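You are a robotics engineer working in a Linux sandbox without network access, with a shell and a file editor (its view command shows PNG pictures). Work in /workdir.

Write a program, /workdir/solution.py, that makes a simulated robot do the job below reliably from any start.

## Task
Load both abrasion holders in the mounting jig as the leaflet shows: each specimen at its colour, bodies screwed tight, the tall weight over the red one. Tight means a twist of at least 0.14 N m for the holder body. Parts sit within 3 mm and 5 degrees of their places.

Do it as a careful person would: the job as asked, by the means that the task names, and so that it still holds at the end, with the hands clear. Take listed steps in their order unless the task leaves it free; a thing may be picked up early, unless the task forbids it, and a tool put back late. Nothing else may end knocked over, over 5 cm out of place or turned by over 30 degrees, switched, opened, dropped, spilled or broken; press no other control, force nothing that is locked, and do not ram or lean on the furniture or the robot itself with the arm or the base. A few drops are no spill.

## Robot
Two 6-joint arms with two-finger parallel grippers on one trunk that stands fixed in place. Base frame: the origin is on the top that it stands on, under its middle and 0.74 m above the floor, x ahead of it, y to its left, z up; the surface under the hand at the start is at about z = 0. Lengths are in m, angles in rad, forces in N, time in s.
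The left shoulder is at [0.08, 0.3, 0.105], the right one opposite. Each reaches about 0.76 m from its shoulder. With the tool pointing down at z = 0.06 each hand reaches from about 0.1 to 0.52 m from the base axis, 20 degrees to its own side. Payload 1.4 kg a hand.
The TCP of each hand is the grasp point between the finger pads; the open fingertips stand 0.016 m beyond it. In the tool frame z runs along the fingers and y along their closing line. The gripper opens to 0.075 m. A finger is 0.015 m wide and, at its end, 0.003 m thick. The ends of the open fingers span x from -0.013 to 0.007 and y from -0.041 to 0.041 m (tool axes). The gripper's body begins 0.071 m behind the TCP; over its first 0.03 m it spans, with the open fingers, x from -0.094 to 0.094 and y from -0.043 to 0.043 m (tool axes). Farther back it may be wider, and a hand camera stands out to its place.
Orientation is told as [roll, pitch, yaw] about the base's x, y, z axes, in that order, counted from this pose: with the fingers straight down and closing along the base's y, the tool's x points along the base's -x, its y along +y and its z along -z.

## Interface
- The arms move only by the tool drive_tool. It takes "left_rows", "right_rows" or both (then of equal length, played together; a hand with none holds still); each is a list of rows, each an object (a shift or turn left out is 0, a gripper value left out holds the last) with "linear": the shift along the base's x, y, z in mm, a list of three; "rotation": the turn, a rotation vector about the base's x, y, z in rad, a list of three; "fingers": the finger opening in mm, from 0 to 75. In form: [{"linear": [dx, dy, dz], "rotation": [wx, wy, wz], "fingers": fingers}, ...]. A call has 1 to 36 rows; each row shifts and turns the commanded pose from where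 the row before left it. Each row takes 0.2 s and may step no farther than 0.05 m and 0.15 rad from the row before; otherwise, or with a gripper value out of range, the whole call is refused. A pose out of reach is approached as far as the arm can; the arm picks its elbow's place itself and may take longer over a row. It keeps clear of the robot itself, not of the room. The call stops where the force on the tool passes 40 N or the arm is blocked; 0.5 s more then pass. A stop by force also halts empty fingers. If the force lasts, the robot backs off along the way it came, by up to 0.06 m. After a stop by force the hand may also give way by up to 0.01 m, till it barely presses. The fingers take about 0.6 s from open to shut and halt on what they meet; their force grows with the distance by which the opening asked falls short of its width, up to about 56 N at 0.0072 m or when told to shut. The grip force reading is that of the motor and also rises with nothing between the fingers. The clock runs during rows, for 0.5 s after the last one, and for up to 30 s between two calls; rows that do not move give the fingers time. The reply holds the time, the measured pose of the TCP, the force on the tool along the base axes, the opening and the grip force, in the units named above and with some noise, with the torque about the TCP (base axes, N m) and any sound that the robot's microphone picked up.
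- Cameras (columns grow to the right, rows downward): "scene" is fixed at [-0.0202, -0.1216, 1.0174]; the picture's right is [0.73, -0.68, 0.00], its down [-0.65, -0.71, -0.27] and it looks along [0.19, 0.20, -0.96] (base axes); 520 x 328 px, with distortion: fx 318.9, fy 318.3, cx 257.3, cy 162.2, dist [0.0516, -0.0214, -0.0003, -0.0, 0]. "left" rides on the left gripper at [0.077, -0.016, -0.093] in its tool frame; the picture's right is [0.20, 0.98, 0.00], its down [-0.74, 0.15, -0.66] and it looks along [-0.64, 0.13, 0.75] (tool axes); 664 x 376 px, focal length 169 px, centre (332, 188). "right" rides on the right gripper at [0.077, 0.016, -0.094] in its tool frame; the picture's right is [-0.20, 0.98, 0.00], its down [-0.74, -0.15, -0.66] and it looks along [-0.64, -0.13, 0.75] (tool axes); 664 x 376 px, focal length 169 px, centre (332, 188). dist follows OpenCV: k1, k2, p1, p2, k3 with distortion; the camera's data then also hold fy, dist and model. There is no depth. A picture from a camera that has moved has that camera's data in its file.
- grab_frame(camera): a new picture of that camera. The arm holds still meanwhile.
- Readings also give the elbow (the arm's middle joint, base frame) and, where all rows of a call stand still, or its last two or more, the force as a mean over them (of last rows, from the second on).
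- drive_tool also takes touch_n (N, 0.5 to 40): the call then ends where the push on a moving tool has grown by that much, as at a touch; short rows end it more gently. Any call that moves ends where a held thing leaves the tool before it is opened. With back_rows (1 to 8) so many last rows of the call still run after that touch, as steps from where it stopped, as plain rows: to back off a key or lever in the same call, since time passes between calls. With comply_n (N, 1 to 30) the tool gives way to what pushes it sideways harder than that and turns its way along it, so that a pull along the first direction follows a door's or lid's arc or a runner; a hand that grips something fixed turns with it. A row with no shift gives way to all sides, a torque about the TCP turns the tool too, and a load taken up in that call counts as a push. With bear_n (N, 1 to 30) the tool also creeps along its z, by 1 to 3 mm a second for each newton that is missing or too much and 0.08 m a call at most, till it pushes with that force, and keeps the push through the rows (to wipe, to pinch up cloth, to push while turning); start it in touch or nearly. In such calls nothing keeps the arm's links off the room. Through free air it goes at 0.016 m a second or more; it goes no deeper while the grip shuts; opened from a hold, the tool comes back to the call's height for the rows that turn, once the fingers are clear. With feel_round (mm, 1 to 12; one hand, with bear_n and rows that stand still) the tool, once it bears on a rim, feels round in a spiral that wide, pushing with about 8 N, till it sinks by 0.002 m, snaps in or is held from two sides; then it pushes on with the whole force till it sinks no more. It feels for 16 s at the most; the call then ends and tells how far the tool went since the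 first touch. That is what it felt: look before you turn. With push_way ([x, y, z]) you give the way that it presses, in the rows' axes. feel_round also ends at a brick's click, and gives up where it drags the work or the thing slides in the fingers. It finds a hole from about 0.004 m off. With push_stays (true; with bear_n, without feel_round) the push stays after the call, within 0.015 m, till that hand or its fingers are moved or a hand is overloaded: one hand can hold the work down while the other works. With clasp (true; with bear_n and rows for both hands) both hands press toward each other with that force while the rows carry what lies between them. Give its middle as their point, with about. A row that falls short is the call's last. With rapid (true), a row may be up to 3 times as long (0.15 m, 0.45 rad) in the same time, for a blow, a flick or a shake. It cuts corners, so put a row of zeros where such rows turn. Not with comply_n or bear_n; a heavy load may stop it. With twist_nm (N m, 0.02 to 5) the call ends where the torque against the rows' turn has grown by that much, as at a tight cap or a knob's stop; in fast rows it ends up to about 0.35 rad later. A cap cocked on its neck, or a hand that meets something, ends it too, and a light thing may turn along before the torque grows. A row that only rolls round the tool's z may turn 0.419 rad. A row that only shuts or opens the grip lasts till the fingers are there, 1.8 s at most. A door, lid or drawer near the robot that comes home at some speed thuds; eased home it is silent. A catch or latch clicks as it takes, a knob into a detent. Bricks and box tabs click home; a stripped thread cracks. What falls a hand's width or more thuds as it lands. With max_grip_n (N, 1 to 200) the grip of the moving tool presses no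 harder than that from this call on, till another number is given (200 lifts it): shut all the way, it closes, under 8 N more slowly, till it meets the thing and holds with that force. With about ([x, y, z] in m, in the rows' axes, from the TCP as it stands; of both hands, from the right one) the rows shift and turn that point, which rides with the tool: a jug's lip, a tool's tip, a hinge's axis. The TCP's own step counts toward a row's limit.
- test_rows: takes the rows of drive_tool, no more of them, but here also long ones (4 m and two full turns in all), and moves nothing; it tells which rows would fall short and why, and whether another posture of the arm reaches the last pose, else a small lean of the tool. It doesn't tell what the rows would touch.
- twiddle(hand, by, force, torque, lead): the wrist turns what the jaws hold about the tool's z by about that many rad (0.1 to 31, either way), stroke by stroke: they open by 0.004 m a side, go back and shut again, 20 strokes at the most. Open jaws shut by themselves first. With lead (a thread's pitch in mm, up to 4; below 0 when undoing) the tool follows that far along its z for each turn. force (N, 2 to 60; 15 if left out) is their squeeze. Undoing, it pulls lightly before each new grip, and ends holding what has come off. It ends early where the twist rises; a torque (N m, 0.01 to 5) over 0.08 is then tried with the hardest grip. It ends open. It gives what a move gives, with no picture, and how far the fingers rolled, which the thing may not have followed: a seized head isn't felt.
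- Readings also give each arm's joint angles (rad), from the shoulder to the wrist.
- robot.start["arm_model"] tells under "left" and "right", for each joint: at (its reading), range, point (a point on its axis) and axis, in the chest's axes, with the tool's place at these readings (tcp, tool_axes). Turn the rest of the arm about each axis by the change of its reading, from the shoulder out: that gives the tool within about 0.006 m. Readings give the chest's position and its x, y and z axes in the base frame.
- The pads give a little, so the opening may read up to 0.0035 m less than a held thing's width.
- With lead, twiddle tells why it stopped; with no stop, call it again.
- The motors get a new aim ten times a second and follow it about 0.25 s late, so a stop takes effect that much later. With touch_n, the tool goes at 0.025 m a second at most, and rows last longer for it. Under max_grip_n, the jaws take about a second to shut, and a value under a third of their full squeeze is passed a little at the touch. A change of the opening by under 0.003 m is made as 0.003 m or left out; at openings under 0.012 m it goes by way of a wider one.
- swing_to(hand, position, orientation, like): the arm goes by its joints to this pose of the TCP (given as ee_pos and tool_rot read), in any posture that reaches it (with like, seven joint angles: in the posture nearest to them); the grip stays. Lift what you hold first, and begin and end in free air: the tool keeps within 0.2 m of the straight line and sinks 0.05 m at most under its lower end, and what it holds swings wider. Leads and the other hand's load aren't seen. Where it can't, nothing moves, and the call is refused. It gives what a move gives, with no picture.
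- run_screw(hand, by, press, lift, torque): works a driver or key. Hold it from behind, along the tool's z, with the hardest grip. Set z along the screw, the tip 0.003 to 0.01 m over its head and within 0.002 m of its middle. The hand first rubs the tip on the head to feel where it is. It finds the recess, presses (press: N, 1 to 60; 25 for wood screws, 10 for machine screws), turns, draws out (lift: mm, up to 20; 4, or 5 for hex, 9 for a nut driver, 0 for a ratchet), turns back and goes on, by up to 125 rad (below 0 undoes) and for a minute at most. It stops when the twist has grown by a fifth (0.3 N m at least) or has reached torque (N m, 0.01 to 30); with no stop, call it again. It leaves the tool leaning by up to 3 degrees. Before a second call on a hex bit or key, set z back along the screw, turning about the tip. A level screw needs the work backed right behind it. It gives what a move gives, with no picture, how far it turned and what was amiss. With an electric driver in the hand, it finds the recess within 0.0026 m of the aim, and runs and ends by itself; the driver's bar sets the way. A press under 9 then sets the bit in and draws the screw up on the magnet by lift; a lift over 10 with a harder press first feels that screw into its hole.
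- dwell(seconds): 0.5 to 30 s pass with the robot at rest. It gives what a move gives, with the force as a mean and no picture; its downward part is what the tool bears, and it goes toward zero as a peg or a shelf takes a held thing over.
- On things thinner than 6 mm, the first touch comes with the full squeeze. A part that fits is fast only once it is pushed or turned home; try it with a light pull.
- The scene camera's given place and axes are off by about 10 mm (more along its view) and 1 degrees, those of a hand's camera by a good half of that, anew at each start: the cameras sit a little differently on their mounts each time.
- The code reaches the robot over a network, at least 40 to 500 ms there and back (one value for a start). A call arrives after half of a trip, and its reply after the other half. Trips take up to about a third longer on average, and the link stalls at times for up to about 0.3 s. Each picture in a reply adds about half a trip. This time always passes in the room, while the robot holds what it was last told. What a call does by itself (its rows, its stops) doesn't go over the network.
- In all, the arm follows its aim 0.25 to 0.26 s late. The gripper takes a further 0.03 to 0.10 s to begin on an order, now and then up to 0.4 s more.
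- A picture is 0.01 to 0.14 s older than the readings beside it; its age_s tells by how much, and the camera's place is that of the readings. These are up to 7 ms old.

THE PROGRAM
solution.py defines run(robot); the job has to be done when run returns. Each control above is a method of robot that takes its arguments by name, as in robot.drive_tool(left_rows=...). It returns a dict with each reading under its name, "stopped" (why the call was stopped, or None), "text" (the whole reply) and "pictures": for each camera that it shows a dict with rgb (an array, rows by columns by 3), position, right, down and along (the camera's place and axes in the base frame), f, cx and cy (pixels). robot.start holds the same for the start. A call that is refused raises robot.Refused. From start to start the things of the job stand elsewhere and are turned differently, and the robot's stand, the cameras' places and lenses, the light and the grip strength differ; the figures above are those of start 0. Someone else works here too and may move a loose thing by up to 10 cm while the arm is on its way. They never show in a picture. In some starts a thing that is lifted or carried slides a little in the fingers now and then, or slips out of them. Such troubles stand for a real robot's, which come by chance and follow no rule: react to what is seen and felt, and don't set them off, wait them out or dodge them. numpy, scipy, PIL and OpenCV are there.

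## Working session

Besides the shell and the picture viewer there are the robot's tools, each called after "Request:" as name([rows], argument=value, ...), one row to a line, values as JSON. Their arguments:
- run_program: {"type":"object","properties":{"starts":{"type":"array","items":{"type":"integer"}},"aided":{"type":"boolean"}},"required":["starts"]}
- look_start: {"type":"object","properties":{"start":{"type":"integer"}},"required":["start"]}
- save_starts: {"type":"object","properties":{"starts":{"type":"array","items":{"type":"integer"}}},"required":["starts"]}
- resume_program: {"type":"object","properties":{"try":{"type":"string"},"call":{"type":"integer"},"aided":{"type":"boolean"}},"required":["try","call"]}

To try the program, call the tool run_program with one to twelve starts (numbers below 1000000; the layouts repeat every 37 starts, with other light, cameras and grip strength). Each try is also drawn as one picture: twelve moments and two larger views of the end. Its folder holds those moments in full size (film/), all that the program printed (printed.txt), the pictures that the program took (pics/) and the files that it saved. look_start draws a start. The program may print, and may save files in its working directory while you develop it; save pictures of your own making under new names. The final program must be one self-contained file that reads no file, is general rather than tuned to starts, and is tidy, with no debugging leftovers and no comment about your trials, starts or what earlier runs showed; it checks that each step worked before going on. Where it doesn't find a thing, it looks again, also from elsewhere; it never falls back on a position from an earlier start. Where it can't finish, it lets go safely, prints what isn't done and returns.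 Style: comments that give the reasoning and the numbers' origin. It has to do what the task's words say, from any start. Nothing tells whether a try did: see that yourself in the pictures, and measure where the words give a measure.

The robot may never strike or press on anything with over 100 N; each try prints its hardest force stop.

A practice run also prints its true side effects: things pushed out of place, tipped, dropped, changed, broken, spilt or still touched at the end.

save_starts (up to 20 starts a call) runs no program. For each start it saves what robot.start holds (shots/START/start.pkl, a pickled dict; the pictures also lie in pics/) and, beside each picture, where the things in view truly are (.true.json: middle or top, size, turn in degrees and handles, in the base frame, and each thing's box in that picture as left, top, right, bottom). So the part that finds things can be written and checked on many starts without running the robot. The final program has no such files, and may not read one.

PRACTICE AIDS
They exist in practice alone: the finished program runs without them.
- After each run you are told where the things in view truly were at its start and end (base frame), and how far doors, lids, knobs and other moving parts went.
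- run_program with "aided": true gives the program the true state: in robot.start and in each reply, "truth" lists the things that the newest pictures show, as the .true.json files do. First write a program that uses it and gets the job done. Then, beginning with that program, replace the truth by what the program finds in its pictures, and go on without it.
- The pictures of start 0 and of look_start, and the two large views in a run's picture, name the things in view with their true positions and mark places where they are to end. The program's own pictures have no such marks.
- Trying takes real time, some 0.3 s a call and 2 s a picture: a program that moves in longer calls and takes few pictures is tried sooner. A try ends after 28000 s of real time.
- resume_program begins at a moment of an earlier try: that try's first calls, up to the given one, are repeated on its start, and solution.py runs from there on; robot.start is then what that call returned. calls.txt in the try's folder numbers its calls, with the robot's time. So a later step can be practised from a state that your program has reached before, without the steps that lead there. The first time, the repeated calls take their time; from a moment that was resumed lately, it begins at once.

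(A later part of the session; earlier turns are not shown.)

```bash
cd /workdir && cat src/g_job.py
```

```text
from f_plan import *  # dev


# ---------------------------------------------------------------------------- looking about

# Bearing, radius, height and tilt of the first pictures. The hand stays drawn in, which is safe
# before anything is known, and the different openings show the camera where the fingers are.
SURVEY = ((1.1, 0.2, 0.23, 0.3), (0.45, 0.2, 0.23, 0.3), (-0.15, 0.2, 0.23, 0.3), (-0.65, 0.2, 0.23, 0.3),
          (-1.1, 0.2, 0.23, 0.3), (-1.1, 0.17, 0.16, 0), (-0.35, 0.17, 0.16, 0), (0.5, 0.17, 0.16, 0))
SURVEY_OPENINGS = (75, 50, 25, 25, 50, 25, 25, 75)


class Lookout:
    """Moves the arms about, one at a time, and keeps the scene up to date."""

    def __init__(self, robot):
        self.belief = Belief()
        self.arms = [Arm(robot, name, self.belief) for name in ("left", "right")]
        self.scene = Scene(self.belief, self.arms)
        self.planner = Planner(self.scene, self.arms)

    def travel(self, arm, goal, opening=None):
        for other in self.arms:
            if other is not arm:
                self.park(other)
        load = arm.held.shape.corners[::3] @ arm.held.R.T + arm.held.p if arm.held else None
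        path = self.planner.route(arm, goal, max(arm.posture.opening, opening or 0), load)
        arm.parked = False
        arm.move(path, rest=4, fingers=opening)

    def park(self, arm):
        if not arm.parked:
            arm.move(self.planner.route(arm, self.planner.hub(arm, PARKED), arm.posture.opening))
            arm.parked = True

    def lift(self, arm, rise):
        """Raise the hand straight up, or by the shoulder where the wrist's range doesn't allow that."""
        tool = arm.frame()
        try:
            path = arm.line(tool.p + rise * UP, tool.R)
        except Trouble:
            path = [arm.dip(arm.posture.q, -rise)]
        arm.move(path, pace=0.5, rest=3)

    def look(self, arm, *things):
        """Take a picture, place the camera by jig and board, and tell which of the things it shows."""
        view = arm.look()
        for plate in (self.scene.jig, self.scene.board):
            if plate.parent:
                self.scene.locate(view, plate)
        return view, [self.scene.locate(view, thing) for thing in things]

    def wake(self, arm):
        """Lift the hand straight over the spindles that it may straddle, then draw it in."""
        p, R, _, _ = arm.chain.forward(arm.posture.q)
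        away = p - arm.chain.foot
        bearing = np.arctan2(away[1], away[0])
        for tilt in (0.3, 0.45, 0.15, 0.6, 0):
            leaning = turn(about_z(bearing) @ [0, -tilt, 0]) @ R
            if arm.chain.room(arm.chain.inverse(np.r_[p[:2], 0.18], leaning, arm.posture.q)[0]) > 0.05:
                break
        arm.move(arm.line(np.r_[p[:2], 0.18], leaning))
        arm.synchronise()
        arm.move([self.planner.hub(arm, bearing * np.sign(arm.chain.foot[1])), self.planner.hub(arm, PARKED)])
        arm.parked = True

    def sweep(self, arm, turned):
        views = []
        for (bearing, *rest), opening in zip(SURVEY, SURVEY_OPENINGS):
            arm.move([self.planner.hub(arm, bearing + turned, *rest)], rest=4, fingers=opening * MM)
            views.append(arm.look())
            for finger in views[-1].hand[:2]:
                fit = views[-1].fit(finger)
                if fit.quality > 0.4:       # right fits give 0.5 to 0.8
                    views[-1].accept(fit)
        arm.move([self.planner.hub(arm, PARKED)])
        return views

    def calibrate(self, views):
        """Learn an arm's errors from the jig, outward from the picture that shows it best."""
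        first = self.scene.find_plate(self.scene.jig, views)
        for view in sorted(views, key=lambda view: np.abs(view.posture.q - first.posture.q).sum()) if first else ():
            self.scene.recall(view)
        return bool(first)

    def survey(self):
        scene, views, known = self.scene, {arm: [] for arm in self.arms}, {}
        for arm in self.arms:
            self.wake(arm)
        for turned in (0, 0.25, -0.2):
            for arm in self.arms:
                views[arm] += self.sweep(arm, turned)
                known[arm] = known.get(arm) or self.calibrate(views[arm])
            sure = [view for arm in self.arms if known[arm] for view in views[arm]]
            if sure and scene.find_plate(scene.board, sure):
                break
        else:
            raise Trouble("the jig and the specimens' board aren't found")
        scene.stock_board()
        scene.find_leaflet(sure)
        # Now the hands may reach out. Close pictures of the jig tell how the stretched arms sag.
        for arm in self.arms:
            for count, q in enumerate(self.planner.viewpoints(arm, scene.jig.frame().p)[:6]):
                if count < 2 or not known[arm]:
                    self.travel(arm, q, 0.075)
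                    views[arm].append(self.look(arm)[0] if known[arm] else arm.look())
                    known[arm] = known[arm] or self.calibrate(views[arm])
            if not known[arm]:
                raise Trouble(f"the {arm.name} camera doesn't find the jig")
        every = [view for arm in self.arms for view in views[arm]]
        for view in every:
            scene.recall(view)
        scene.find_leaflet(every)
        scene.find_parts(every)
        for arm in self.arms:
            self.belief.reset(arm.drift, arm.DRIFT)

    def seek(self, part, seats=()):
        """Look for a missing part: first round the place where it was, then everywhere."""
        arms = sorted(self.arms, key=lambda arm: np.linalg.norm(part.last_place - arm.chain.foot))
        over = part.last_place + (part.shape.corners[:, 2].max() + 0.06) * UP      # clear of it, even on a ring
        stops, views = [self.planner.close_ups(arm, over) + self.planner.viewpoints(arm, part.last_place) for arm in arms], []
        # Right finds mostly rate over 0.9 and wrong ones under 0.65; what lies between has to wait.
        for first, last, detour, enough in ((0, 4, 0.12, 0.8), (4, 8, 0.25, 0.7), (8, None, 0.4, 0.6)):
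            for arm, postures in zip(arms, stops):
                for q in postures[first:last]:
                    self.travel(arm, q, 0.075)
                    views.append(self.look(arm)[0])
                    self.scene.forget_gone(views[-1])
                self.scene.find_parts(views)
                if part.rack and not part.parent:
                    self.scene.find_fallen(part, views, seats, detour, enough)
                if part.parent:
                    return
        raise Lost(f"the {part.kind} isn't found")


# ---------------------------------------------------------------------------- the job

# Where each kind belongs, in mm over the pocket's floor: the height of its underside when it is
# home, when it meets what guides it, and when it may be let go; and how well (mm) it is aimed.
Seat = namedtuple("Seat", "home rim release aim")
SEATS = {
    "ring": Seat(0, 5, 2.5, 0.7),
    "specimen": Seat(2, 16, 22.5, 0.5),
    "foam": Seat(4, 16, 22, 0.5),
    "insert": Seat(6.5, 16, 9.5, 0.5),
    "body": Seat(11.4, 16, 13, 0.5),
    "spindle": Seat(35, 56.4, 39, 0.6),
    "low weight": Seat(89, 130, 92, 0.8),
    "tall weight": Seat(89, 130, 92, 0.8),
}
POCKETS = np.array([[-55, 8, 12], [55, 8, 12]]) * MM
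FINGERTIPS = np.array([[6.5, 0, 16], [-6, 0, 16]]) * MM     # the corners of their ends, in the tool
SIDES = ("left", "right")
DISCS = ("specimen", "foam")
SLENDER = ("spindle", "low weight", "tall weight")      # fitted by the spindle's thin shaft
STANDING = ("ring", "insert", "body", "low weight", "tall weight")     # can be set down on the table
# Where to aim (mm off the axis) after each miss; the holes are about 1 mm wider than the parts.
SECOND_AIMS = ((0, 0), (0, 0), (1.2, 0), (-1.2, 0), (0, 1.2), (0, -1.2))
# The shoulder's pushes (rad) beyond its friction: the last one makes about 7 N at mid reach.
PUSHES = (0.006, 0.016, 0.028)
# The twist (N m, as read) that tells the thread's end. Friction reads as about 0.1, so this is
# well over the 0.14 that is asked for. The thread is two turns long.
TIGHT = 0.5


class Job(Lookout):
    """Builds the two holders, part by part."""

    def __init__(self, robot):
        super().__init__(robot)
        self.stacks = [[], []]      # what has been put at each of the jig's two stations
        self.turned = [0.0, 0.0]    # how far each body has been screwed on

    # ------------------------------------------------------------------------ places

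    def guide(self, kind, station):
        """What a part of that kind goes into or over."""
        stack = self.stacks[station]
        return self.scene.jig if kind == "ring" else stack[{"spindle": 4, "low weight": 5, "tall weight": 5}.get(kind, 0)]

    def seat(self, kind, station, height):
        """The point at a height in mm on the axis of what guides that kind to its place."""
        jig, guide = self.scene.jig.frame(), self.guide(kind, station).frame()
        floor = jig.p + jig.R @ POCKETS[station]
        if kind == "ring":
            return floor + height * MM * UP
        return guide.p + guide.R[:, 2] * (floor[2] + height * MM - guide.p[2])

    def height(self, part, station):
        """How high (mm) the part is over its station's floor."""
        return (part.frame().p - self.seat("ring", station, 0))[2] / MM

    def off_axis(self, part, station):
        """How far (mm) the part is from its station's axis."""
        return np.linalg.norm(part.frame().p - self.seat(part.kind, station, self.height(part, station))) / MM

    def lies_flat(self, part):
        """Whether it is a disc that has fallen lower than the pedestals, so that its rim isn't free."""
        return part.kind in DISCS and part.frame().p[2] < 0.017

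    def in_hand(self, arm):
        tool, own = arm.frame(), arm.held.frame()
        return (own.p - tool.p) @ tool.R, tool.R.T @ own.R

    # ------------------------------------------------------------------------ choosing

    def delivery(self, arm, kind, grips, station):
        seat = SEATS[kind]
        low = seat.release - 2
        return self.planner.stances(arm, kind, grips, self.seat(kind, station, low), self.scene.jig.frame().R,
                                    (seat.rim + 18 - low) * MM, HOLDS[kind].narrow * MM, [self.scene.jig, *self.stacks[station]])

    def free_spots(self, arm, kind, grips):
        """Places on the table where a part could be set down, with the stances there."""
        spots = self.scene.bare[np.linalg.norm(self.scene.bare - [0.4, 0, 0], axis=1) < 0.3]
        spots = spots[self.scene.gaps(spots + 0.005 * UP) > 0.055]
        hold = HOLDS[kind]
        costs = [self.planner.stances(arm, kind, grips, spot, np.eye(3), hold.lift * MM, hold.wide * MM, []) for spot in spots]
        return spots, np.reshape(costs, (len(spots), len(grips[0]), len(spins(kind))))

    def gripping(self, part, grip, spin, rise=0.0):
        """The tool's pose for taking the part. A slight lean is left for the pads to straighten."""
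        frame = part.frame()
        R = (about_z(yaw_of(frame.R)) if frame.R[2, 2] > np.cos(0.1) else frame.R) @ spin
        return tool_pose(grip, frame.p + (frame.R - R) @ UP * HOLDS[part.kind].tips * MM + rise * UP, R)

    def choose(self, part, station):
        """The arm, grip and spin for taking the part, and where to set it down if no grip suits both ends."""
        kind, hold = part.kind, HOLDS[part.kind]
        grips = grips_for("pinch", TILTS[np.abs(TILTS) < 0.2]) if self.lies_flat(part) else grips_for(kind)
        handled = [part, *(self.stacks[station] if self.off_axis(part, station) < 10 else ())]
        pose = self.gripping(part, (np.zeros(3), np.eye(3)), np.eye(3))
        take = np.array([self.planner.stances(arm, kind, grips, *pose, hold.lift * MM, hold.wide * MM, handled, 0)
                         for arm in self.arms])
        take[:, len(TILTS):] += 1.5     # a grip over a ring's corners turns it if it is a little low
        give = np.array([self.delivery(arm, kind, grips, station).min(1) for arm in self.arms])
        onward, leeway = give[None], np.full(take.shape, 0.008)
        for limit in (4, np.inf):
            if limit > 4 and kind in STANDING:
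                (spots, left), (_, right) = (self.free_spots(arm, kind, grips) for arm in self.arms)
                there = np.stack([left, right], 1).min(3)
                onward = np.vstack([onward, there + (there + give).min((1, 2), keepdims=True) + 1.5])
            while (total := take + onward.min(0)[..., None]).min() < limit:
                a, g, k = best = np.unravel_index(total.argmin(), total.shape)
                arm, grip, way = self.arms[a], (grips[0][g], grips[1][g]), onward[:, a, g].argmin()
                if self.planner.has_leeway(arm, *self.gripping(part, grip, spins(kind)[k]), leeway[best]):
                    print("  choose", kind, station, arm.name, total.min(), "take", take[best], "tilt", TILTS[g % len(TILTS)], g // len(TILTS), leeway[best], spots[way - 1] if way else None)  # dev
                    return arm, grip, spins(kind)[k], spots[way - 1] if way else None
                # Where it is tight at the robot's body, less leeway is the last resort.
                take[best] += 3 if leeway[best] > 0.002 else np.inf
                leeway[best] = 0.002
        raise Trouble(f"no arm can take the {kind} to its place")

    # ------------------------------------------------------------------------ taking and letting go

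    def holds(self, arm, kind):
        return abs(arm.posture.opening / MM - HOLDS[kind].width) < 4.5

    def watch(self, arm, *others):
        """Make sure that the part is still held, and tell whether a new picture shows it."""
        if not self.holds(arm, arm.held.kind):
            raise Trouble(f"the {arm.held.kind} has slipped out of the fingers")
        return self.look(arm, arm.held, *others)[1][0]

    def pick(self, arm, part, grip, spin):
        hold, planned, flat = HOLDS[part.kind], part.frame().p, self.lies_flat(part)

        def pose(rise):
            return self.gripping(part, grip, spin, rise)

        def confirm():
            view, (seen,) = self.look(arm, part)
            if part in self.scene.loose and seen is False:
                part.forget()
            gone = self.scene.forget_gone(view)
            if not part.parent or gone or np.linalg.norm(part.frame().p - planned) > 0.012:
                raise Trouble("things don't lie as they did")
            return seen

        # The first look is from over the tallest loose part, in case one has been moved here.
        hover = arm.solve(*pose(hold.lift * MM))
        self.travel(arm, arm.dip(hover, min(hold.tips + hold.lift - 70, 0) * MM), hold.wide * MM)
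        sightings = [confirm()]
        for rise in (hold.lift * MM, 0.012):
            arm.move(arm.line(*pose(rise)), pace=0.5, rest=3)
            sightings.append(confirm())
        if not any(sightings):
            part.forget()
< truncated lines 291-396 >
...ome; if it meets a rim, aim anew."""
        part, seat = arm.held, SEATS[arm.held.kind]
        inside = max(seat.release, seat.rim - 4)

        def height():
            return self.height(part, station)

        def descend(goal):
            for push in PUSHES:
                if height() > goal:
                    arm.press((height() - goal + 1.5) * MM, push)
            report("dipped")  # dev

        def wring():
            """Press with 5 to 9 N and twist: a close fit binds except at some angles."""
            twists = np.array([0, 0.6, 0, -0.6, 0] if part.kind == "ring" else [0, 0.5, 1, 0.5, 0, -0.5, -1]) * 0.26
            path = arm.solve(*pose(max(height() - 12, seat.home - 7), aside, twists), arm.posture.q)
            arm.move(path, pace=0.35, rest=3, free=False)
            report("wrung")  # dev

        def grope():
            """Drag it over the rim in a spiral, 2 mm wider with each turn, until it drops in."""
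            spiral = np.tile(ring_of(1, 0, 10), (3, 1)) * np.linspace(0.8, 6.5, 30)[:, None] * MM
            for q in arm.sidesteps(part.frame().p, spiral):
                if height() > inside:
                    arm.move([np.where([1, 0, 0, 1, 0, 0], q, arm.posture.q)], pace=0.1, rest=1, free=False)
                    report("groped")  # dev

        def guided():
            return self.off_axis(part, station) < 8

        def report(label):  # dev
            print("   ", label, part.kind, height(), (part.frame().p - self.seat(part.kind, station, height()))[:2] / MM, part.frame().R[:2, 2], arm.reply[arm.name + "_wrist_force"])  # dev

        for aim in SECOND_AIMS:
            aside = about_z(yaw_of(arm.frame().R)) @ [*aim, 0] * MM
            self.line_up(arm, station, lambda: pose(seat.rim - 1, aside), seat.rim - 1, 0.008)
            descend(inside)
            if height() > inside and part.kind not in SLENDER:
                wring()
            elif height() > inside and any(aim):
                grope()
                aside = part.frame().p - self.seat(part.kind, station, height())
            if height() < inside:
                break
            # It stands on the rim, which tells its height better than the pictures did, and it
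            # may have been pushed about between the fingers.
            self.belief.loosen(part.entries, [0.001, 0, 0.001, 0, 0.01, 0])
            own, under = part.frame(), self.guide(part.kind, station).frame()
            J = (np.r_[UP, np.cross(own.p, UP)] @ (own.J - under.J))[None]
            self.belief.measure(J, [np.clip(seat.rim - height(), -3, 3) * MM], 0.001)
            report("blocked")  # dev
        else:
            raise Trouble(f"the {part.kind} doesn't go into its place")
        if height() > seat.release + 4 and guided():
            arm.move(arm.line(*pose(seat.release - 2, aside)), pace=0.25, rest=3, free=False)
            descend(seat.release)
        for _ in range(2):
            if height() > seat.release and guided():
                wring()
        if height() > seat.release + 1 or not guided():
            for back in (height() + 2, seat.rim + 10):
                arm.move(arm.line(*pose(back, aside)), pace=0.25, free=False)
            raise Trouble(f"the {part.kind} doesn't go home")

    def assume_seated(self, part, station):
        guide, stack = self.guide(part.kind, station), self.stacks[station]
        under = guide.frame()
        # The ring has 1.7 mm and 7 degrees of play in its pocket; the others stand on what is under them.
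        sigma = lying(0.001, 0.05) if part.kind == "ring" else [0.0005, 0.0005, 0.001, 0.005, 0.005, 0]
        part.put(guide, (self.seat(part.kind, station, SEATS[part.kind].home) - under.p) @ under.R, np.eye(3), sigma)
        stack.append(part)
        self.belief.loosen(stack[0].entries, lying(0.0005, 0.02))

    def tamp(self, disc, station):
        """Feel whether the disc lies flat in the ring; if it hangs on the rim, drag it off."""
        top, grips = SEATS[disc.kind].home + disc.shape.corners[:, 2].max() / MM, grips_for("tamp", TILTS[TILTS > 0.2])
        costs = np.array([self.planner.stances(arm, "tamp", grips, self.seat(disc.kind, station, top), np.eye(3), 0.025, 0.046,
                                               [self.scene.jig, *self.stacks[station]]) + 0.7 * arm.parked for arm in self.arms])
        if np.isinf(costs.min()):
            raise Trouble("no arm can reach into the ring")
        a, g, k = np.unravel_index(costs.argmin(), costs.shape)
        arm = self.arms[a]

        def pose(height, aside=0.0):
            return tool_pose((grips[0][g], grips[1][g]), self.seat(disc.kind, station, height) + aside, spins("tamp")[k])

        def tips():
            tool = arm.frame()
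            return (tool.p + FINGERTIPS @ tool.R.T - self.seat("ring", station, 0))[:, 2].min() / MM

        self.travel(arm, arm.solve(*pose(32)), 0.046)
        view, _ = self.look(arm)
        # The ring's bore mirrors what lies in it: the specimen's colour, until the foam covers that.
        shown = self.scene.share(view, self.scene.colours[self.scene.jig][station], self.seat(disc.kind, station, 14), 0.009)
        print("    shown", shown)  # dev
        if shown is None:
            raise Trouble("the ring's bore isn't in view")
        if (shown > 0.5) != (disc.kind == "specimen"):
            self.stacks[station].pop().forget()
            raise Trouble(f"the {disc.kind} isn't in the ring")
        arm.fingers(0, HOLDS["tamp"].force)
        arm.settle(*pose(22), self.seat(disc.kind, station, 22), (0.002, 0.003, 0.05, 0.3))
        arm.move(arm.line(*pose(top + 5)), pace=0.3, rest=2, free=False)
        for radius in (0.005, 0.007, 0.008, 0):
            # A disc that hangs on the rim stands at least 5 mm higher in the middle.
            for push in PUSHES[:2]:
                if tips() > top + 3:
                    arm.press((tips() - top + 1) * MM, push)
            print("    tamped", disc.kind, tips())  # dev
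            if tips() < top + 3:
                break
            if not radius:
                raise Trouble(f"the {disc.kind} doesn't lie flat")
            circle = np.vstack([ring_of(radius, 0, 8), ring_of(radius, 0, 8)[:2], np.zeros(3)])
            arm.move(arm.solve(*pose(tips() - 5, circle), arm.posture.q), pace=0.2, rest=2, free=False)
        self.lift(arm, 0.028)

    def stroke(self, station):
        """The arm, its grip on the body's skirt, and the yaws between which it can turn it farthest."""
        yaws = np.arange(0, 4 * np.pi, np.pi / 24)
        at, best = self.stacks[station][-1].frame().p, (-np.inf,)
        for arm in self.arms:
            for tilt in TILTS[(TILTS >= 0) & (TILTS < 0.5)]:
                grip = grip_for("skirt", tilt)
                q, room = arm.reach(*tool_pose(grip, at, about_z(yaws)))
                above = arm.reach(*tool_pose(grip, at + HOLDS["skirt"].lift * MM * UP, about_z(yaws)))[1]
                able = (np.minimum(room, above) > 0.08) & (q[:, 2] > 0.5)
                able &= self.planner.clearance(arm, q, HOLDS["skirt"].wide * MM, [self.scene.jig, *self.stacks[station]]) > 0.005
                ends = np.flatnonzero(np.diff(np.r_[0, able, 0])).reshape(-1, 2) - [0, 1]
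                for low, high in yaws[ends]:
                    length = min(high - low, 3.3)
                    worth = length - 3 * tilt - 0.5 * arm.parked - sum(p.arm is arm for p in self.planner.shunned)
                    if length > 0.6 and worth > best[0]:
                        best = worth, arm, grip, (low + high + length) / 2, (low + high - length) / 2
        if len(best) == 1:
            raise Trouble("no arm has room to turn the body")
        print("   stroke", best[1].name, best[0], best[3] - best[4])  # dev
        return best[1:]

    def screw(self, body, station):
        """Turn the body by its skirt, stroke by stroke, until the thread's end stops it."""
        ring, skirt = self.stacks[station][0], HOLDS["skirt"]
        arm, grip, first, last = self.stroke(station)

        def pose(yaw, rise=0.0):
            return tool_pose(grip, body.frame().p + rise * UP, about_z(yaw))

        def arc(start, end, rise=0.0):
            return arm.solve(*pose(np.linspace(start, end, int(abs(end - start) / 0.1) + 2)[1:], rise))

        self.travel(arm, arm.solve(*pose(first, skirt.lift * MM)), skirt.wide * MM)
        self.look(arm, body)
        arm.move(arm.line(*pose(first, 0.002)), pace=0.4, rest=3)
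        twists, step, limit = [], 0.3, self.turned[station] + 6 * np.pi
        while True:
            arm.settle(*pose(first), body.frame().p, (0.0015, 0.002, 0.03, 0.1))
            arm.fingers(0, skirt.force)
            if not self.holds(arm, "skirt"):
                raise Trouble("the fingers didn't close on the body's skirt")
            yaw = first + wrap(yaw_of(arm.frame().R @ grip[1]) - first)
            while yaw - step > last - 0.1 and max(twists, default=0) < TIGHT:
                # Aiming 3 mm low keeps the threads in touch. The twist begins to rise 30 degrees
                # before the end; from then on small steps keep it under 1 N m.
                arm.move(arc(yaw, yaw - step, -0.003), rest=0, free=False)
                yaw -= step
                self.turned[station] += step
                twists.append(arm.reply[arm.name + "_ft_torque"][2])
                step = 0.04 if twists[-1] > np.median(twists[:20]) + 0.08 else 0.12 if self.turned[station] > 11.5 else 0.3
            tight = max(twists, default=0) >= TIGHT
            early = tight and self.turned[station] < 3 * np.pi
            if early:       # cocked on its thread: back off, so that it can drop straight
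                arm.move(arc(yaw, first), rest=1, free=False)
                self.turned[station] -= first - yaw
            self.let_go(arm, skirt.wide * MM)
            self.belief.loosen(ring.entries, lying(0.0005, 0.02))
            self.belief.loosen(body.entries, [0, 0, 0.001, 0, 0, 0])
            self.look(arm, body)
            print("    turned", self.turned[station], self.height(body, station), np.round(twists[-12:], 2))  # dev
            if early or self.turned[station] > limit:
                raise Trouble("the body binds before the thread's end" if early else "the body doesn't get tight")
            if tight:
                break
            arm.move(arc(yaw, first), rest=3)
        self.lift(arm, 0.03)

    # ------------------------------------------------------------------------ the steps

    def recover(self, station):
        """After a mishap: let go of what isn't held well, and get the hand into free air."""
        for arm in self.arms:
            if not arm.parked:
                self.planner.shunned.append(arm.posture)
                if arm.held and self.holds(arm, arm.held.kind):
                    arm.relax()
                else:
                    if arm.held and arm.held.kind in DISCS and self.off_axis(arm.held, station) < 30:
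                        self.assume_seated(arm.held, station)       # tamping it will tell
                    elif arm.held:
                        arm.held.forget()
                    self.let_go(arm, arm.posture.opening + 0.012 * (arm.posture.opening > 0.005))
                try:
                    self.lift(arm, 0.035)
                except Trouble:     # right at the robot's body, the joints' lead may point into it
                    p, R, _, _ = arm.chain.forward(arm.aim)
                    arm.drive([arm.chain.inverse(p + 0.035 * UP, R, arm.aim)[0]])
                arm.synchronise()

    def regain(self, part, station):
        """Find a lost part again. One that has fallen home into its seat is left there."""
        seat = SEATS[part.kind]
        self.seek(part, [] if part.kind in DISCS else [self.seat(part.kind, station, seat.home)])
        if (self.off_axis(part, station) < 2.5 and self.height(part, station) < seat.release + 1
                and part.frame().R[2, 2] > np.cos(0.12)):
            self.assume_seated(part, station)

    def load(self, part, station):
        """One step of the leaflet at one station, tried anew from wherever a mishap leaves it."""
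        self.planner.shunned, failures = [], 0
        while True:
            try:
                if failures:
                    self.recover(station)
                if failures % 3 == 2 and part.parent in self.arms and part.kind in STANDING:
                    self.set_down(part.parent)
                if not part.parent:
                    self.regain(part, station)
                for missing in self.scene.loose:
                    if not missing.parent and part.parent not in self.arms:
                        self.seek(missing)
                if part not in self.stacks[station]:
                    if part.parent not in self.arms:
                        self.fetch(part, station)
                    self.place(part.parent, station)
                if part.kind in DISCS:
                    self.tamp(part, station)
                elif part.kind == "body":
                    self.screw(part, station)
                return
            except Trouble as trouble:
                failures += 1
                print(f"{part.kind}: {trouble}")
                if failures == 8 or isinstance(trouble, Lost):
                    raise

    def steps(self):
        """The leaflet's steps in their order, each for both stations."""
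        scene = self.scene
        for kind in ("ring", "specimen", "foam", "insert", "body", "spindle", "weight"):
            if kind == "specimen":
                parts = [disc for c in scene.colours[scene.jig] for disc in scene.specimens if disc.colour == c]
            elif kind == "weight":
                parts = [scene.loose[LOOSE.index("tall weight" if c == "red" else "low weight")] for c in scene.colours[scene.jig]]
            else:
                # The part that lies farther to the left goes to the left station.
                parts = [p for p in (*scene.loose, *scene.foams, *scene.spindles) if p.kind == kind]
                parts.sort(key=lambda part: -(part.frame().p if part.parent else part.last_place)[1])
            yield from zip(parts, (0, 1))

    def finish(self):
        """Put down whatever is still held, and draw both hands back from the work."""
        for arm in self.arms:
            try:
                if arm.held:
                    self.set_down(arm)
                self.park(arm)
            except Trouble as trouble:
                print(f"The {arm.name} hand isn't clear: {trouble}")


def run(robot):
    job, left = Job(robot), ["all steps"]
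    try:
        job.survey()
        steps = list(job.steps())
        for done, step in enumerate(steps):
            left = [f"{SIDES[station]} {part.kind}" for part, station in steps[done:]]
            job.load(*step)
        print("Both holders are loaded.")
    except Trouble as trouble:
        print(f"Giving up: {trouble}. Not done: {', '.join(left)}.")
    job.finish()
```

```bash
cd /workdir && sed -n 285,400p src/g_job.py
```

```text
        sightings = [confirm()]
        for rise in (hold.lift * MM, 0.012):
            arm.move(arm.line(*pose(rise)), pace=0.5, rest=3)
            sightings.append(confirm())
        if not any(sightings):
            part.forget()
            raise Trouble(f"the {part.kind} isn't where it was")
        part.rack = part.parent, part.p
        arm.move(arm.line(*pose(0.002)), pace=0.4, rest=3)
        for _ in range(2):
            settled = arm.settle(*pose(0), part.frame().p + UP * hold.tips * MM, (0.0012, 0.0014, 0.03, 0.06))
            confirm()
            if settled:
                break
        if flat:    # 4 mm more than the fingertips have to go, so that they rest on the ground
            arm.press(0.009, 0)
            arm.relax()
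        arm.fingers(0, (HOLDS["pinch"] if flat else hold).force)
        print("   gripped", part.kind, arm.posture.opening, arm.reply[arm.name + "_finger_force"])  # dev
        if not self.holds(arm, part.kind):
            raise Trouble(f"the fingers didn't close on the {part.kind}")
        part.hand_over(arm, [0.001, 0.0003, 0.001, 0.008, 0.02, 0.04 * (part.kind == "ring")])
        # Closing has brought the gripped place to the middle between the fingers.
        part.p[1] -= (part.p + part.R @ UP * (hold.tips + 4) * MM)[1]
        arm.held, arm.posture = part, arm.posture._replace(payload=hold.mass)
        self.lift(arm, hold.lift * MM)
        self.watch(arm)

    def let_go(self, arm, opening, relax=True):
        arm.held, arm.posture = None, arm.posture._replace(payload=0.0)
        if relax:
            arm.relax()
        arm.fingers(opening)

    def set_down(self, arm, spot=None):
        """Stand the held part on the table: at that spot, or wherever it is easiest."""
        part, hold = arm.held, HOLDS[arm.held.kind]
        spots, costs = self.free_spots(arm, part.kind, tuple(g[None] for g in self.in_hand(arm)))
        costs = costs[:, 0] + (0 if spot is None else 50 * np.linalg.norm(spots - spot, axis=1, keepdims=True))
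        if not np.isfinite(costs).any():
            raise Trouble(f"there is no place to set the {part.kind} down")
        s, k = np.unravel_index(costs.argmin(), costs.shape)
        spot, R = spots[s], spins(part.kind)[k]
        self.travel(arm, arm.solve(*tool_pose(self.in_hand(arm), spot + hold.lift * MM * UP, R)))
        self.watch(arm)
        arm.move(arm.line(*tool_pose(self.in_hand(arm), spot + 0.007 * UP, R)), pace=0.4, rest=3)
        for push in PUSHES[:2]:
            arm.press(part.frame().p[2] + 0.002, push)
        frame = part.frame()
        self.let_go(arm, hold.wide * MM)
        part.put(self.belief, frame.p * [1, 1, 0], about_z(yaw_of(frame.R)), lying(0.002, 0.1 * (part.kind == "ring")))
        self.lift(arm, hold.lift * MM)

    def fetch(self, part, station):
        for _ in range(3):
            arm, grip, spin, spot = self.choose(part, station)
            self.pick(arm, part, grip, spin)
            if spot is None:
                return
            self.set_down(arm, spot)
        raise Trouble(f"the {part.kind} can't be taken so that it fits")

    # ------------------------------------------------------------------------ fitting

    def place(self, arm, station):
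        """Bring the held part to its seat, let it go there, and see that it has stayed."""
        part, stack = arm.held, self.stacks[station]
        cost = self.delivery(arm, part.kind, tuple(g[None] for g in self.in_hand(arm)), station)[0]
        if np.isinf(cost.min()):
            raise Trouble(f"the {part.kind} can't be brought to its place as it is held")

        def pose(height, aside=0.0, twist=0.0):
            R = self.scene.jig.frame().R @ spins(part.kind)[cost.argmin()] @ about_z(twist)
            return tool_pose(self.in_hand(arm), self.seat(part.kind, station, height) + aside, R)

        self.travel(arm, arm.solve(*pose(SEATS[part.kind].rim + 18)))
        self.watch(arm, *stack[:1], *stack[4:])
        if part.kind in DISCS:
            # The fingers don't fit into the ring, and touching its rim would push them aside:
            # the disc is dropped in with the fingertips 3.5 mm over the rim.
            p, R = self.in_hand(arm)
            height = SEATS[part.kind].rim + 3.5 - ((FINGERTIPS - p) @ R)[:, 2].min() / MM
            self.line_up(arm, station, lambda: pose(height), height, 0)
        else:
            self.insert(arm, station, pose)
        if not self.holds(arm, part.kind):
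            raise Trouble(f"the {part.kind} has slipped out of the fingers")
        self.let_go(arm, HOLDS[part.kind].narrow * MM, part.kind not in DISCS)
        self.assume_seated(part, station)
        self.lift(arm, 0.01 if part.kind == "spindle" else 0.02)
        seen = self.look(arm, *dict.fromkeys([stack[0]] if part.kind in DISCS else [stack[0], part]))[1][-1]
        print("    placed", part.kind, seen, self.height(part, station), self.off_axis(part, station))  # dev
        # Little shows of what lies in the ring: the insert has been felt home, and the discs will be.
        if not seen and part.kind not in (*DISCS, "insert"):
            stack.pop().forget()
            raise Trouble(f"the {part.kind} isn't seen in its place")

    def line_up(self, arm, station, pose, height, gap):
        """Look and correct in turn, until the held part is at that pose, or a dip by gap over it."""
        kind, sightings = arm.held.kind, []
        arm.move([arm.dip(arm.solve(*pose(), arm.posture.q), -gap - 0.001)], pace=0.4, rest=3)
        within = (SEATS[kind].aim * MM, 0.003 if gap else 0.002, 0.025, 0.025 if kind == "ring" else 0.2)
        for _ in range(4):
            sightings.append(self.watch(arm))
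            if arm.settle(*pose(), self.seat(kind, station, height), within, gap):
                break
        # The spindle's thin, mirroring shaft isn't always made out, but the pads keep it straight.
        if not any(sightings) and kind != "spindle":
            raise Trouble(f"the {kind} isn't seen between the fingers")

    def insert(self, arm, station, pose):
        """Lower the held part until it is felt to be home; if it meets a rim, aim anew."""
        part, seat = arm.held, SEATS[arm.held.kind]
        inside = max(seat.release, seat.rim - 4)

        def height():
```

```bash
cd /workdir && cat src/d_scene.py
```

```text
from c_vision import *  # dev


# ---------------------------------------------------------------------------- the scene

VERBOSE = False  # dev
LOOSE = ("ring", "ring", "insert", "insert", "body", "body", "low weight", "tall weight")
# Where the two coloured patches lie on the jig (labels) and the board (specimens), and their area.
PATCHES = {"jig": (np.array([[-75, -44, 12], [35, -44, 12]]) * MM, 355e-6),
           "board": (np.array([[-60, -30, 22], [0, -30, 22]]) * MM, 1130e-6)}
# The share of a shape's edges that usually matches in a right fit; wrong fits reach half of it.
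USUAL = {"jig": 0.6, "board": 0.52, "specimen": 0.6, "foam": 0.6, "ring": 0.4, "insert": 0.48,
         "body": 0.5, "spindle": 0.27, "low weight": 0.62, "tall weight": 0.62}


def lying(spread, yaw=0.0):
    """The uncertainty of a thing that lies flat on its parent."""
    return [spread, spread, 0, 0, 0, yaw]


class Scene:
    """All things of the job, and the ways to find them in pictures."""

    def __init__(self, belief, arms):
        self.belief, self.arms = belief, arms
        self.jig, self.board, self.leaflet = (Thing(kind, belief) for kind in ("jig", "board", "leaflet"))
        self.specimens, self.foams, self.spindles = (
            [Thing(kind, belief) for _ in range(2)] for kind in ("specimen", "foam", "spindle"))
        self.loose = [Thing(kind, belief) for kind in LOOSE]
        self.probe = Thing("ring", belief)
        self.colours = {}       # for the jig and the board: which colour lies first along x
        self.bare = np.zeros((0, 3))    # places that have been seen to be bare table

    def things(self):
        every = (self.jig, self.board, self.leaflet, *self.specimens, *self.foams, *self.spindles, *self.loose)
        return [thing for thing in every if thing.parent]

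    def gaps(self, points):
        """How far the points are from the nearest thing that isn't in a hand."""
        frames = {thing: thing.frame() for thing in self.things() if thing.parent not in self.arms}
        return np.min([thing.shape.distance((points - f.p) @ f.R) for thing, f in frames.items()], 0)

    def doubts(self, view, thing):
        """What may have changed unnoticed, ever more of it: entries of the belief, and by how much."""
        hexagonal = thing.kind == "ring"
        if thing is self.jig:                   # it is screwed down, so the arm has flexed
            return [(view.arm.drift, 4 * view.arm.DRIFT)]
        if thing is self.board:                 # pushed, or moved by someone
            return [(thing.entries, lying(0.005, 0.05)), (thing.entries, lying(0.06, 0.25))]
        if thing.parent in self.arms:           # slid or swung between the pads
            if self.gaps(thing.frame().p[None]).min() < 0.012:
                return []       # the rim of its seat, just under it, would pass for it
            # A lean toward the camera looks much like a shift, so it is the last thing assumed.
            return [(thing.entries, [0.003, 0.0003, 0.003, 0, 0.01, 0.15 * hexagonal]),
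                    (thing.entries, [0.008, 0.0005, 0.008, 0.01, 0.2, 0.15 * hexagonal])]
        if thing.parent is self.belief:
            return [(thing.entries, lying(0.008, 0.25 * hexagonal))]
        if thing.kind == "spindle":             # it leans by up to 4 degrees in its sleeve
            return [(thing.entries, [0.001, 0.001, 0, 0.04, 0.04, 0])]
        return [(thing.entries, lying(0.002, 0.05 * hexagonal))]

    def locate(self, view, thing):
        """Fit a thing to a picture; tell whether it was seen, or None if too little of it is in view.

        The belief is only loosened where that explains the picture clearly better.
        """
        enough = 90 if thing in (self.jig, self.board) else 25
        fit, before = view.fit(thing, self.things()), self.belief.copy()
        if fit.points < enough:
            return None
        rating, chosen = fit.quality / USUAL[thing.kind] * (fit.shift < 6), before
        if VERBOSE: print("      fit", thing.kind, "%.2f %d %.1f" % (rating, fit.points, fit.shift))  # dev
        clearly = 0.3 if thing.parent in self.arms else 0.15
        for level, (entries, sigma) in enumerate(self.doubts(view, thing)):
            # What a spindle mirrors passes for a thinner spindle, so a fit that will do is kept.
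            if rating < (0.62 if level or thing.kind == "spindle" else 1.1):
                self.belief.loosen(entries, sigma)
                wide = view.fit(thing, self.things())
                if wide.quality / USUAL[thing.kind] > max(rating + clearly, 0.75) and wide.points >= enough:
                    fit, rating, chosen = wide, wide.quality / USUAL[thing.kind], self.belief.copy()
                    print("      WIDE", level, thing.kind, "%.2f %d %.1f" % (rating, fit.points, fit.shift))  # dev
                self.belief.restore(before)
        if rating > 0.62:
            self.belief.restore(chosen)
            view.accept(fit)
        return bool(rating > 0.62)

    def share(self, view, colour, place, radius):
        """The share of a level patch that has that colour, or None if it is mostly hidden."""
        points = np.vstack([ring_of(radius * k, 0, 12) for k in (0.5, 1)]) + place
        points = points[view.visible(points, [t for t in self.things() if np.linalg.norm((t.frame().p - place)[:2]) > 0.01])]
        return sample(view.mask(colour), view.pixels(points)[None]).mean() if len(points) >= 16 else None

    def forget_gone(self, view):
        """Forget the parts near the camera in whose place the bare table shows; tell whether any."""
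        gone = []
        for part in self.loose:
            if part.parent is self.belief and np.linalg.norm(part.frame().p - view.camera().p) < 0.35:
                odd = self.share(view, "odd", part.frame().p + 0.004 * UP, 0.018)
                if odd is not None and odd < 0.25 and not self.locate(view, part):
                    gone.append(part)
        for part in gone:
            part.forget()
        return gone

    def recall(self, view):
        """Place an earlier picture's camera anew, by the jig and the board where it shows them."""
        self.belief.reset(view.arm.drift, view.arm.DRIFT)
        return [self.locate(view, thing) for thing in (self.jig, self.board) if thing.parent]

    def find_plate(self, plate, views):
        """Find the jig or the board by its blue and red patch; return the picture that shows it."""
        marks, area = PATCHES[plate.kind]
        pairs = []
        for view in views:
            blues, reds = ([s for s in view.spots(c) if 0.15 < s[2] / area < 2.5] for c in ("blue", "red"))
            pairs += [(view, blue, red) for blue in blues for red in reds
                      if 0.65 < np.linalg.norm(blue[1] - red[1]) / np.linalg.norm(marks[1] - marks[0]) < 1.4]
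        pairs.sort(key=lambda pair: np.linalg.norm(pair[1][1] + pair[2][1] - 2 * pair[0].camera().p))
        known, before = plate.parent, self.belief.copy()
        for view, blue, red in pairs[:12]:
            for colours, spots in ((("blue", "red"), (blue, red)), (("red", "blue"), (red, blue))):
                self.belief.reset(view.arm.drift, view.arm.DRIFT)
                if not known:
                    way = spots[1][1] - spots[0][1]
                    R = about_z(np.arctan2(way[1], way[0]))
                    plate.put(self.belief, (spots[0][1] - R @ marks[0]) * [1, 1, 0], R, lying(0.1, 0.3))
                for mark, spot in zip(marks, spots):
                    view.pin(plate, mark, spot[0])
                self.belief.loosen(plate.entries, lying(0 if known else 0.002, 0 if known else 0.02))
                if self.locate(view, plate):
                    self.colours[plate] = colours
                    return view
                self.belief.restore(before)
        plate.parent = known
        return None

    def stock_board(self):
        """The discs lie on 20 mm high pedestals in a 60 mm grid; the spindles stand in sleeves."""
        for i in range(2):
            self.specimens[i].put(self.board, [0.06 * i - 0.06, -0.03, 0.02], np.eye(3), lying(0.001))
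            self.foams[i].put(self.board, [0.06 * i - 0.06, 0.03, 0.02], np.eye(3), lying(0.001))
            self.specimens[i].colour, self.foams[i].colour = self.colours[self.board][i], "yellow"
            self.spindles[i].put(self.board, [0.062, 0.06 * i - 0.03, 0.01], np.eye(3), [4e-4, 4e-4, 0, 0.01, 0.01, 0])
        for part in (*self.specimens, *self.foams, *self.spindles):
            part.rack = self.board, part.p

    def find_leaflet(self, views):
        """Find the leaflet's stand behind the jig: its face hides the table, and green lies round it."""
        along = np.linspace(-0.2, 0.2, 9)
        face = [(x, -0.0965 + z * 0.364, z) for x in along for z in (0.008, 0.03)]
        face += [(x, -0.0965 + z * 0.364, z) for x in (-0.2, 0.2) for z in (0.06, 0.1, 0.15)]
        around = [(x, y, 0) for x in along for y in (-0.105, -0.125)]
        around += [(x, y, 0) for x in (-0.22, -0.24, 0.22, 0.24) for y in (-0.095, -0.085)]
        points = np.array(face + around)
        sign = np.r_[-np.ones(len(face)), np.ones(len(around))]
        jig = self.jig.frame()
        best = np.array([0, 0.3, 0])
        for span, count in (((0.3, 0.16, 0.36), (25, 17, 9)), ((0.025, 0.02, 0.09), (9, 9, 9))):
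            poses = best + np.stack(np.meshgrid(*(np.linspace(-s, s, n) for s, n in zip(span, count))), -1).reshape(-1, 3)
            at = (points @ np.swapaxes(about_z(poses[:, 2]), 1, 2) + poses[:, None] * [1, 1, 0]) @ jig.R.T + jig.p
            total, seen = 0, 0
            for view in views:
                pixels = view.pixels(at)
                total = total + sample((2 * view.mask("table") - 1) * view.free(), pixels)
                seen = seen + sample(view.free(), pixels)
            score = (total / (seen + 1) * sign).mean(1)
            best = poses[score.argmax()]
        self.leaflet.put(self.belief, jig.p + jig.R @ (best * [1, 1, 0]), jig.R @ about_z(best[2]), [0] * 6)
        return score.max()

    def odd_places(self, views):
        """Places of about a part's size that differ from the table in all pictures that show them."""
        cell = 0.004
        grid = np.stack(np.meshgrid(np.arange(-0.08, 0.76, cell), np.arange(-0.76, 0.76, cell), 0.008, indexing="ij"), -1)[:, :, 0]
        total, weight, plain = (np.zeros(grid.shape[:2], np.float32) for _ in range(3))
        for view in views:
            camera = view.camera()
            distance = np.linalg.norm(grid - camera.p, axis=2)
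            seen = distance < 0.62
            seen[seen] = view.visible(grid[seen], self.things())
            sharpness = seen * camera.p[2] / distance ** 3
            total += sharpness * sample(view.mask("odd"), view.pixels(grid))
            weight += sharpness
        # The mast's foot, the arms' base plates and the leaflet's rim are no parts.
        weight *= (np.hypot(grid[..., 0], grid[..., 1]) > 0.075) & (grid[..., 0] > 0)
        for arm in self.arms:
            weight *= (np.abs(grid - arm.footing().p)[..., :2] > [0.045, 0.11]).any(2)
        room = np.ones(grid.shape[:2])
        for thing in (self.leaflet, self.jig, self.board):
            if thing.parent:
                frame = thing.frame()
                room = np.minimum(room, thing.shape.distance((grid * [1, 1, 0.5] - frame.p) @ frame.R) - 0.006 * (thing is self.leaflet))
        weight *= room > 0.006
        known = (weight > 0).astype(np.float32)
        odd = total / (weight + 1e-6) * known

        def share(inner, outer):
            radius = np.hypot(*np.mgrid[-16:17, -16:17]) * cell
            kernel = ((radius >= inner) & (radius < outer)).astype(np.float32)
            count = cv2.filter2D(known, -1, kernel, borderType=cv2.BORDER_CONSTANT)
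            return cv2.filter2D(odd, -1, kernel, borderType=cv2.BORDER_CONSTANT) / (count + 0.15 * kernel.sum())

        inside, outside = share(0, 0.024), share(0.034, 0.06)
        bare = (cv2.erode(known, np.ones((17, 17))) > 0) & (share(0, 0.045) < 0.08)
        self.bare = np.unique(np.vstack([self.bare, grid[::10, ::10][bare[::10, ::10]] * [1, 1, 0]]), axis=0)
        score = cv2.GaussianBlur(inside - 0.6 * outside, (0, 0), 1)
        peaks = (score == cv2.dilate(score, np.ones((9, 9)))) & (score > 0.2) & (outside < 0.5) & (room > 0.012)
        return (grid[peaks] * [1, 1, 0])[np.argsort(-score[peaks])][:24]

    def rate(self, kind, p, R, sigma, views, least=1):
        """How well a part of that kind near that pose explains the pictures (1 is usual), and its frame."""
        probe, before = self.probe, self.belief.copy()
        probe.kind, probe.shape = kind, SHAPES[kind]
        probe.put(self.belief, p, R, sigma)
        showing = [v for v in views if v.visible(ring_of(0.025, 0.02, 8) + p, self.things()).sum() >= 6]
        qualities = []
        for view in sorted(showing, key=lambda view: np.linalg.norm(view.camera().p - p))[:3]:
            if view.posture is not view.arm.posture:
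                self.belief.reset(view.arm.drift, view.arm.DRIFT)
            fit = view.fit(probe, self.things())
            qualities.append(fit.quality / USUAL[kind] * min(1, fit.points / 45))
            if qualities[-1] > 0.5:
                view.accept(fit)
            elif max(qualities) < 0.3:
                break
        frame = probe.frame()
        self.belief.restore(before)
        return sum(qualities) / max(len(qualities), least), frame

    def find_parts(self, views):
        """Look for the missing parts that no hand has had yet; each place goes to the kind that fits best."""
        wanted = [part for part in self.loose if not part.parent and not part.rack]
        finds, kinds = [], dict.fromkeys(part.kind for part in wanted)
        for place in self.odd_places(views) if kinds else ():
            rated = {kind: self.rate(kind, place, np.eye(3), lying(0.009, 0.4 * (kind == "ring")), views) for kind in kinds}
            kind = max(rated, key=lambda k: rated[k][0])
            finds.append((rated[kind][0], kind, rated[kind][1]))
        for rating, kind, frame in sorted(finds, key=lambda find: -find[0]):
            missing = [part for part in wanted if part.kind == kind and not part.parent]
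            apart = all(np.linalg.norm(part.frame().p - frame.p) > 0.035 for part in self.loose if part.parent)
            if rating > 0.5: print("   find", kind, round(rating, 2), frame.p.round(3), bool(missing and apart))  # dev
            if rating > 0.65 and missing and apart:
                missing[0].put(self.belief, frame.p, frame.R, lying(0.004, 0.25 if kind == "ring" else 0))

    def landing(self, places):
        """These places, raised onto whatever is there."""
        heights = np.arange(0, 0.05, 0.001)
        columns = places[:, None] * [1, 1, 0] + np.outer(heights, UP)
        filled = self.gaps(columns.reshape(-1, 3)).reshape(len(places), -1) < 0.0005
        return np.c_[places[:, :2], (filled * heights).max(1)]

    def find_fallen(self, part, views, seats, detour, enough):
        """Look for a part that has slipped out, level or leaning: where it stood, in these seats and along its way."""
        rack = part.rack[0].frame()
        seats = [rack.p + rack.R @ part.rack[1], *seats]
        ends = np.array([seats[0], part.last_place]) * [1, 1, 0]
        grid = np.mgrid[0:0.75:0.03, -0.75:0.75:0.03, 0:1].reshape(3, -1).T
        grid = grid[np.linalg.norm(grid[:, None] - ends, axis=2).sum(1) < np.linalg.norm(ends[1] - ends[0]) + detour]
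        others = np.array([thing.frame().p for thing in self.things() if thing.kind not in (*PATCHES, "leaflet")])
        wiped, finds = [view.without(self.things()) for view in views], []

        def rate(p, R, sigma, pictures):
            return self.rate(part.kind, p, R, sigma, [v for v in pictures if np.linalg.norm(v.camera().p - p) < 0.4], 2)

        for i, place in enumerate([*seats, *self.landing(np.vstack([grid, self.odd_places(views)]))]):
            spread, pictures = (0.003, views) if i < len(seats) else (0.011, wiped)
            for lean, rise in ((0, 0), (0.25, 0.005)):
                sigma = np.array([spread, spread, 0.001 + rise, lean, lean, 0.4 * (part.kind == "ring")])
                rating, (p, R, _) = rate(place + rise * UP, np.eye(3), sigma, pictures)
                # Out of its seats, it neither floats nor is one of the parts that are known.
                rests = -0.003 < (p - self.landing(p[None]))[0, 2] < 0.003 + 3 * rise
                if rating > 0.33 and R[2, 2] > 0.75 and (i < len(seats) or rests and np.hypot(*(others - p).T[:2]).min() > 0.015):
                    # Wiping has taken some of its own edges too, so the whole pictures judge the pose.
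                    sigma = np.minimum(sigma, [0.002, 0.002, 0.002, 0.06, 0.06, 0.1])
                    rating, (p, R, _) = rate(p, R, sigma, views)
                    if part.colour:
                        shares = [self.share(view, part.colour, p + 0.005 * UP, 0.008) for view in views]
                        rating *= np.mean([share for share in shares if share is not None] or 0) > 0.4
                    finds.append((rating - 0.3 * lean, p, R, sigma))
        finds.sort(key=lambda find: -find[0])  # dev
        for k, f in enumerate(finds[:40]):  # dev
            if f[0] > 0.5 and all(np.linalg.norm(f[1] - g[1]) > 0.01 for g in finds[:k]): print("   fallen", part.kind, round(f[0], 2), f[1], round(np.degrees(np.arccos(f[2][2, 2]))))  # dev
        rating, *pose = max(finds, key=lambda find: find[0], default=[0])
        if rating > enough:
            part.put(self.belief, *pose)
```

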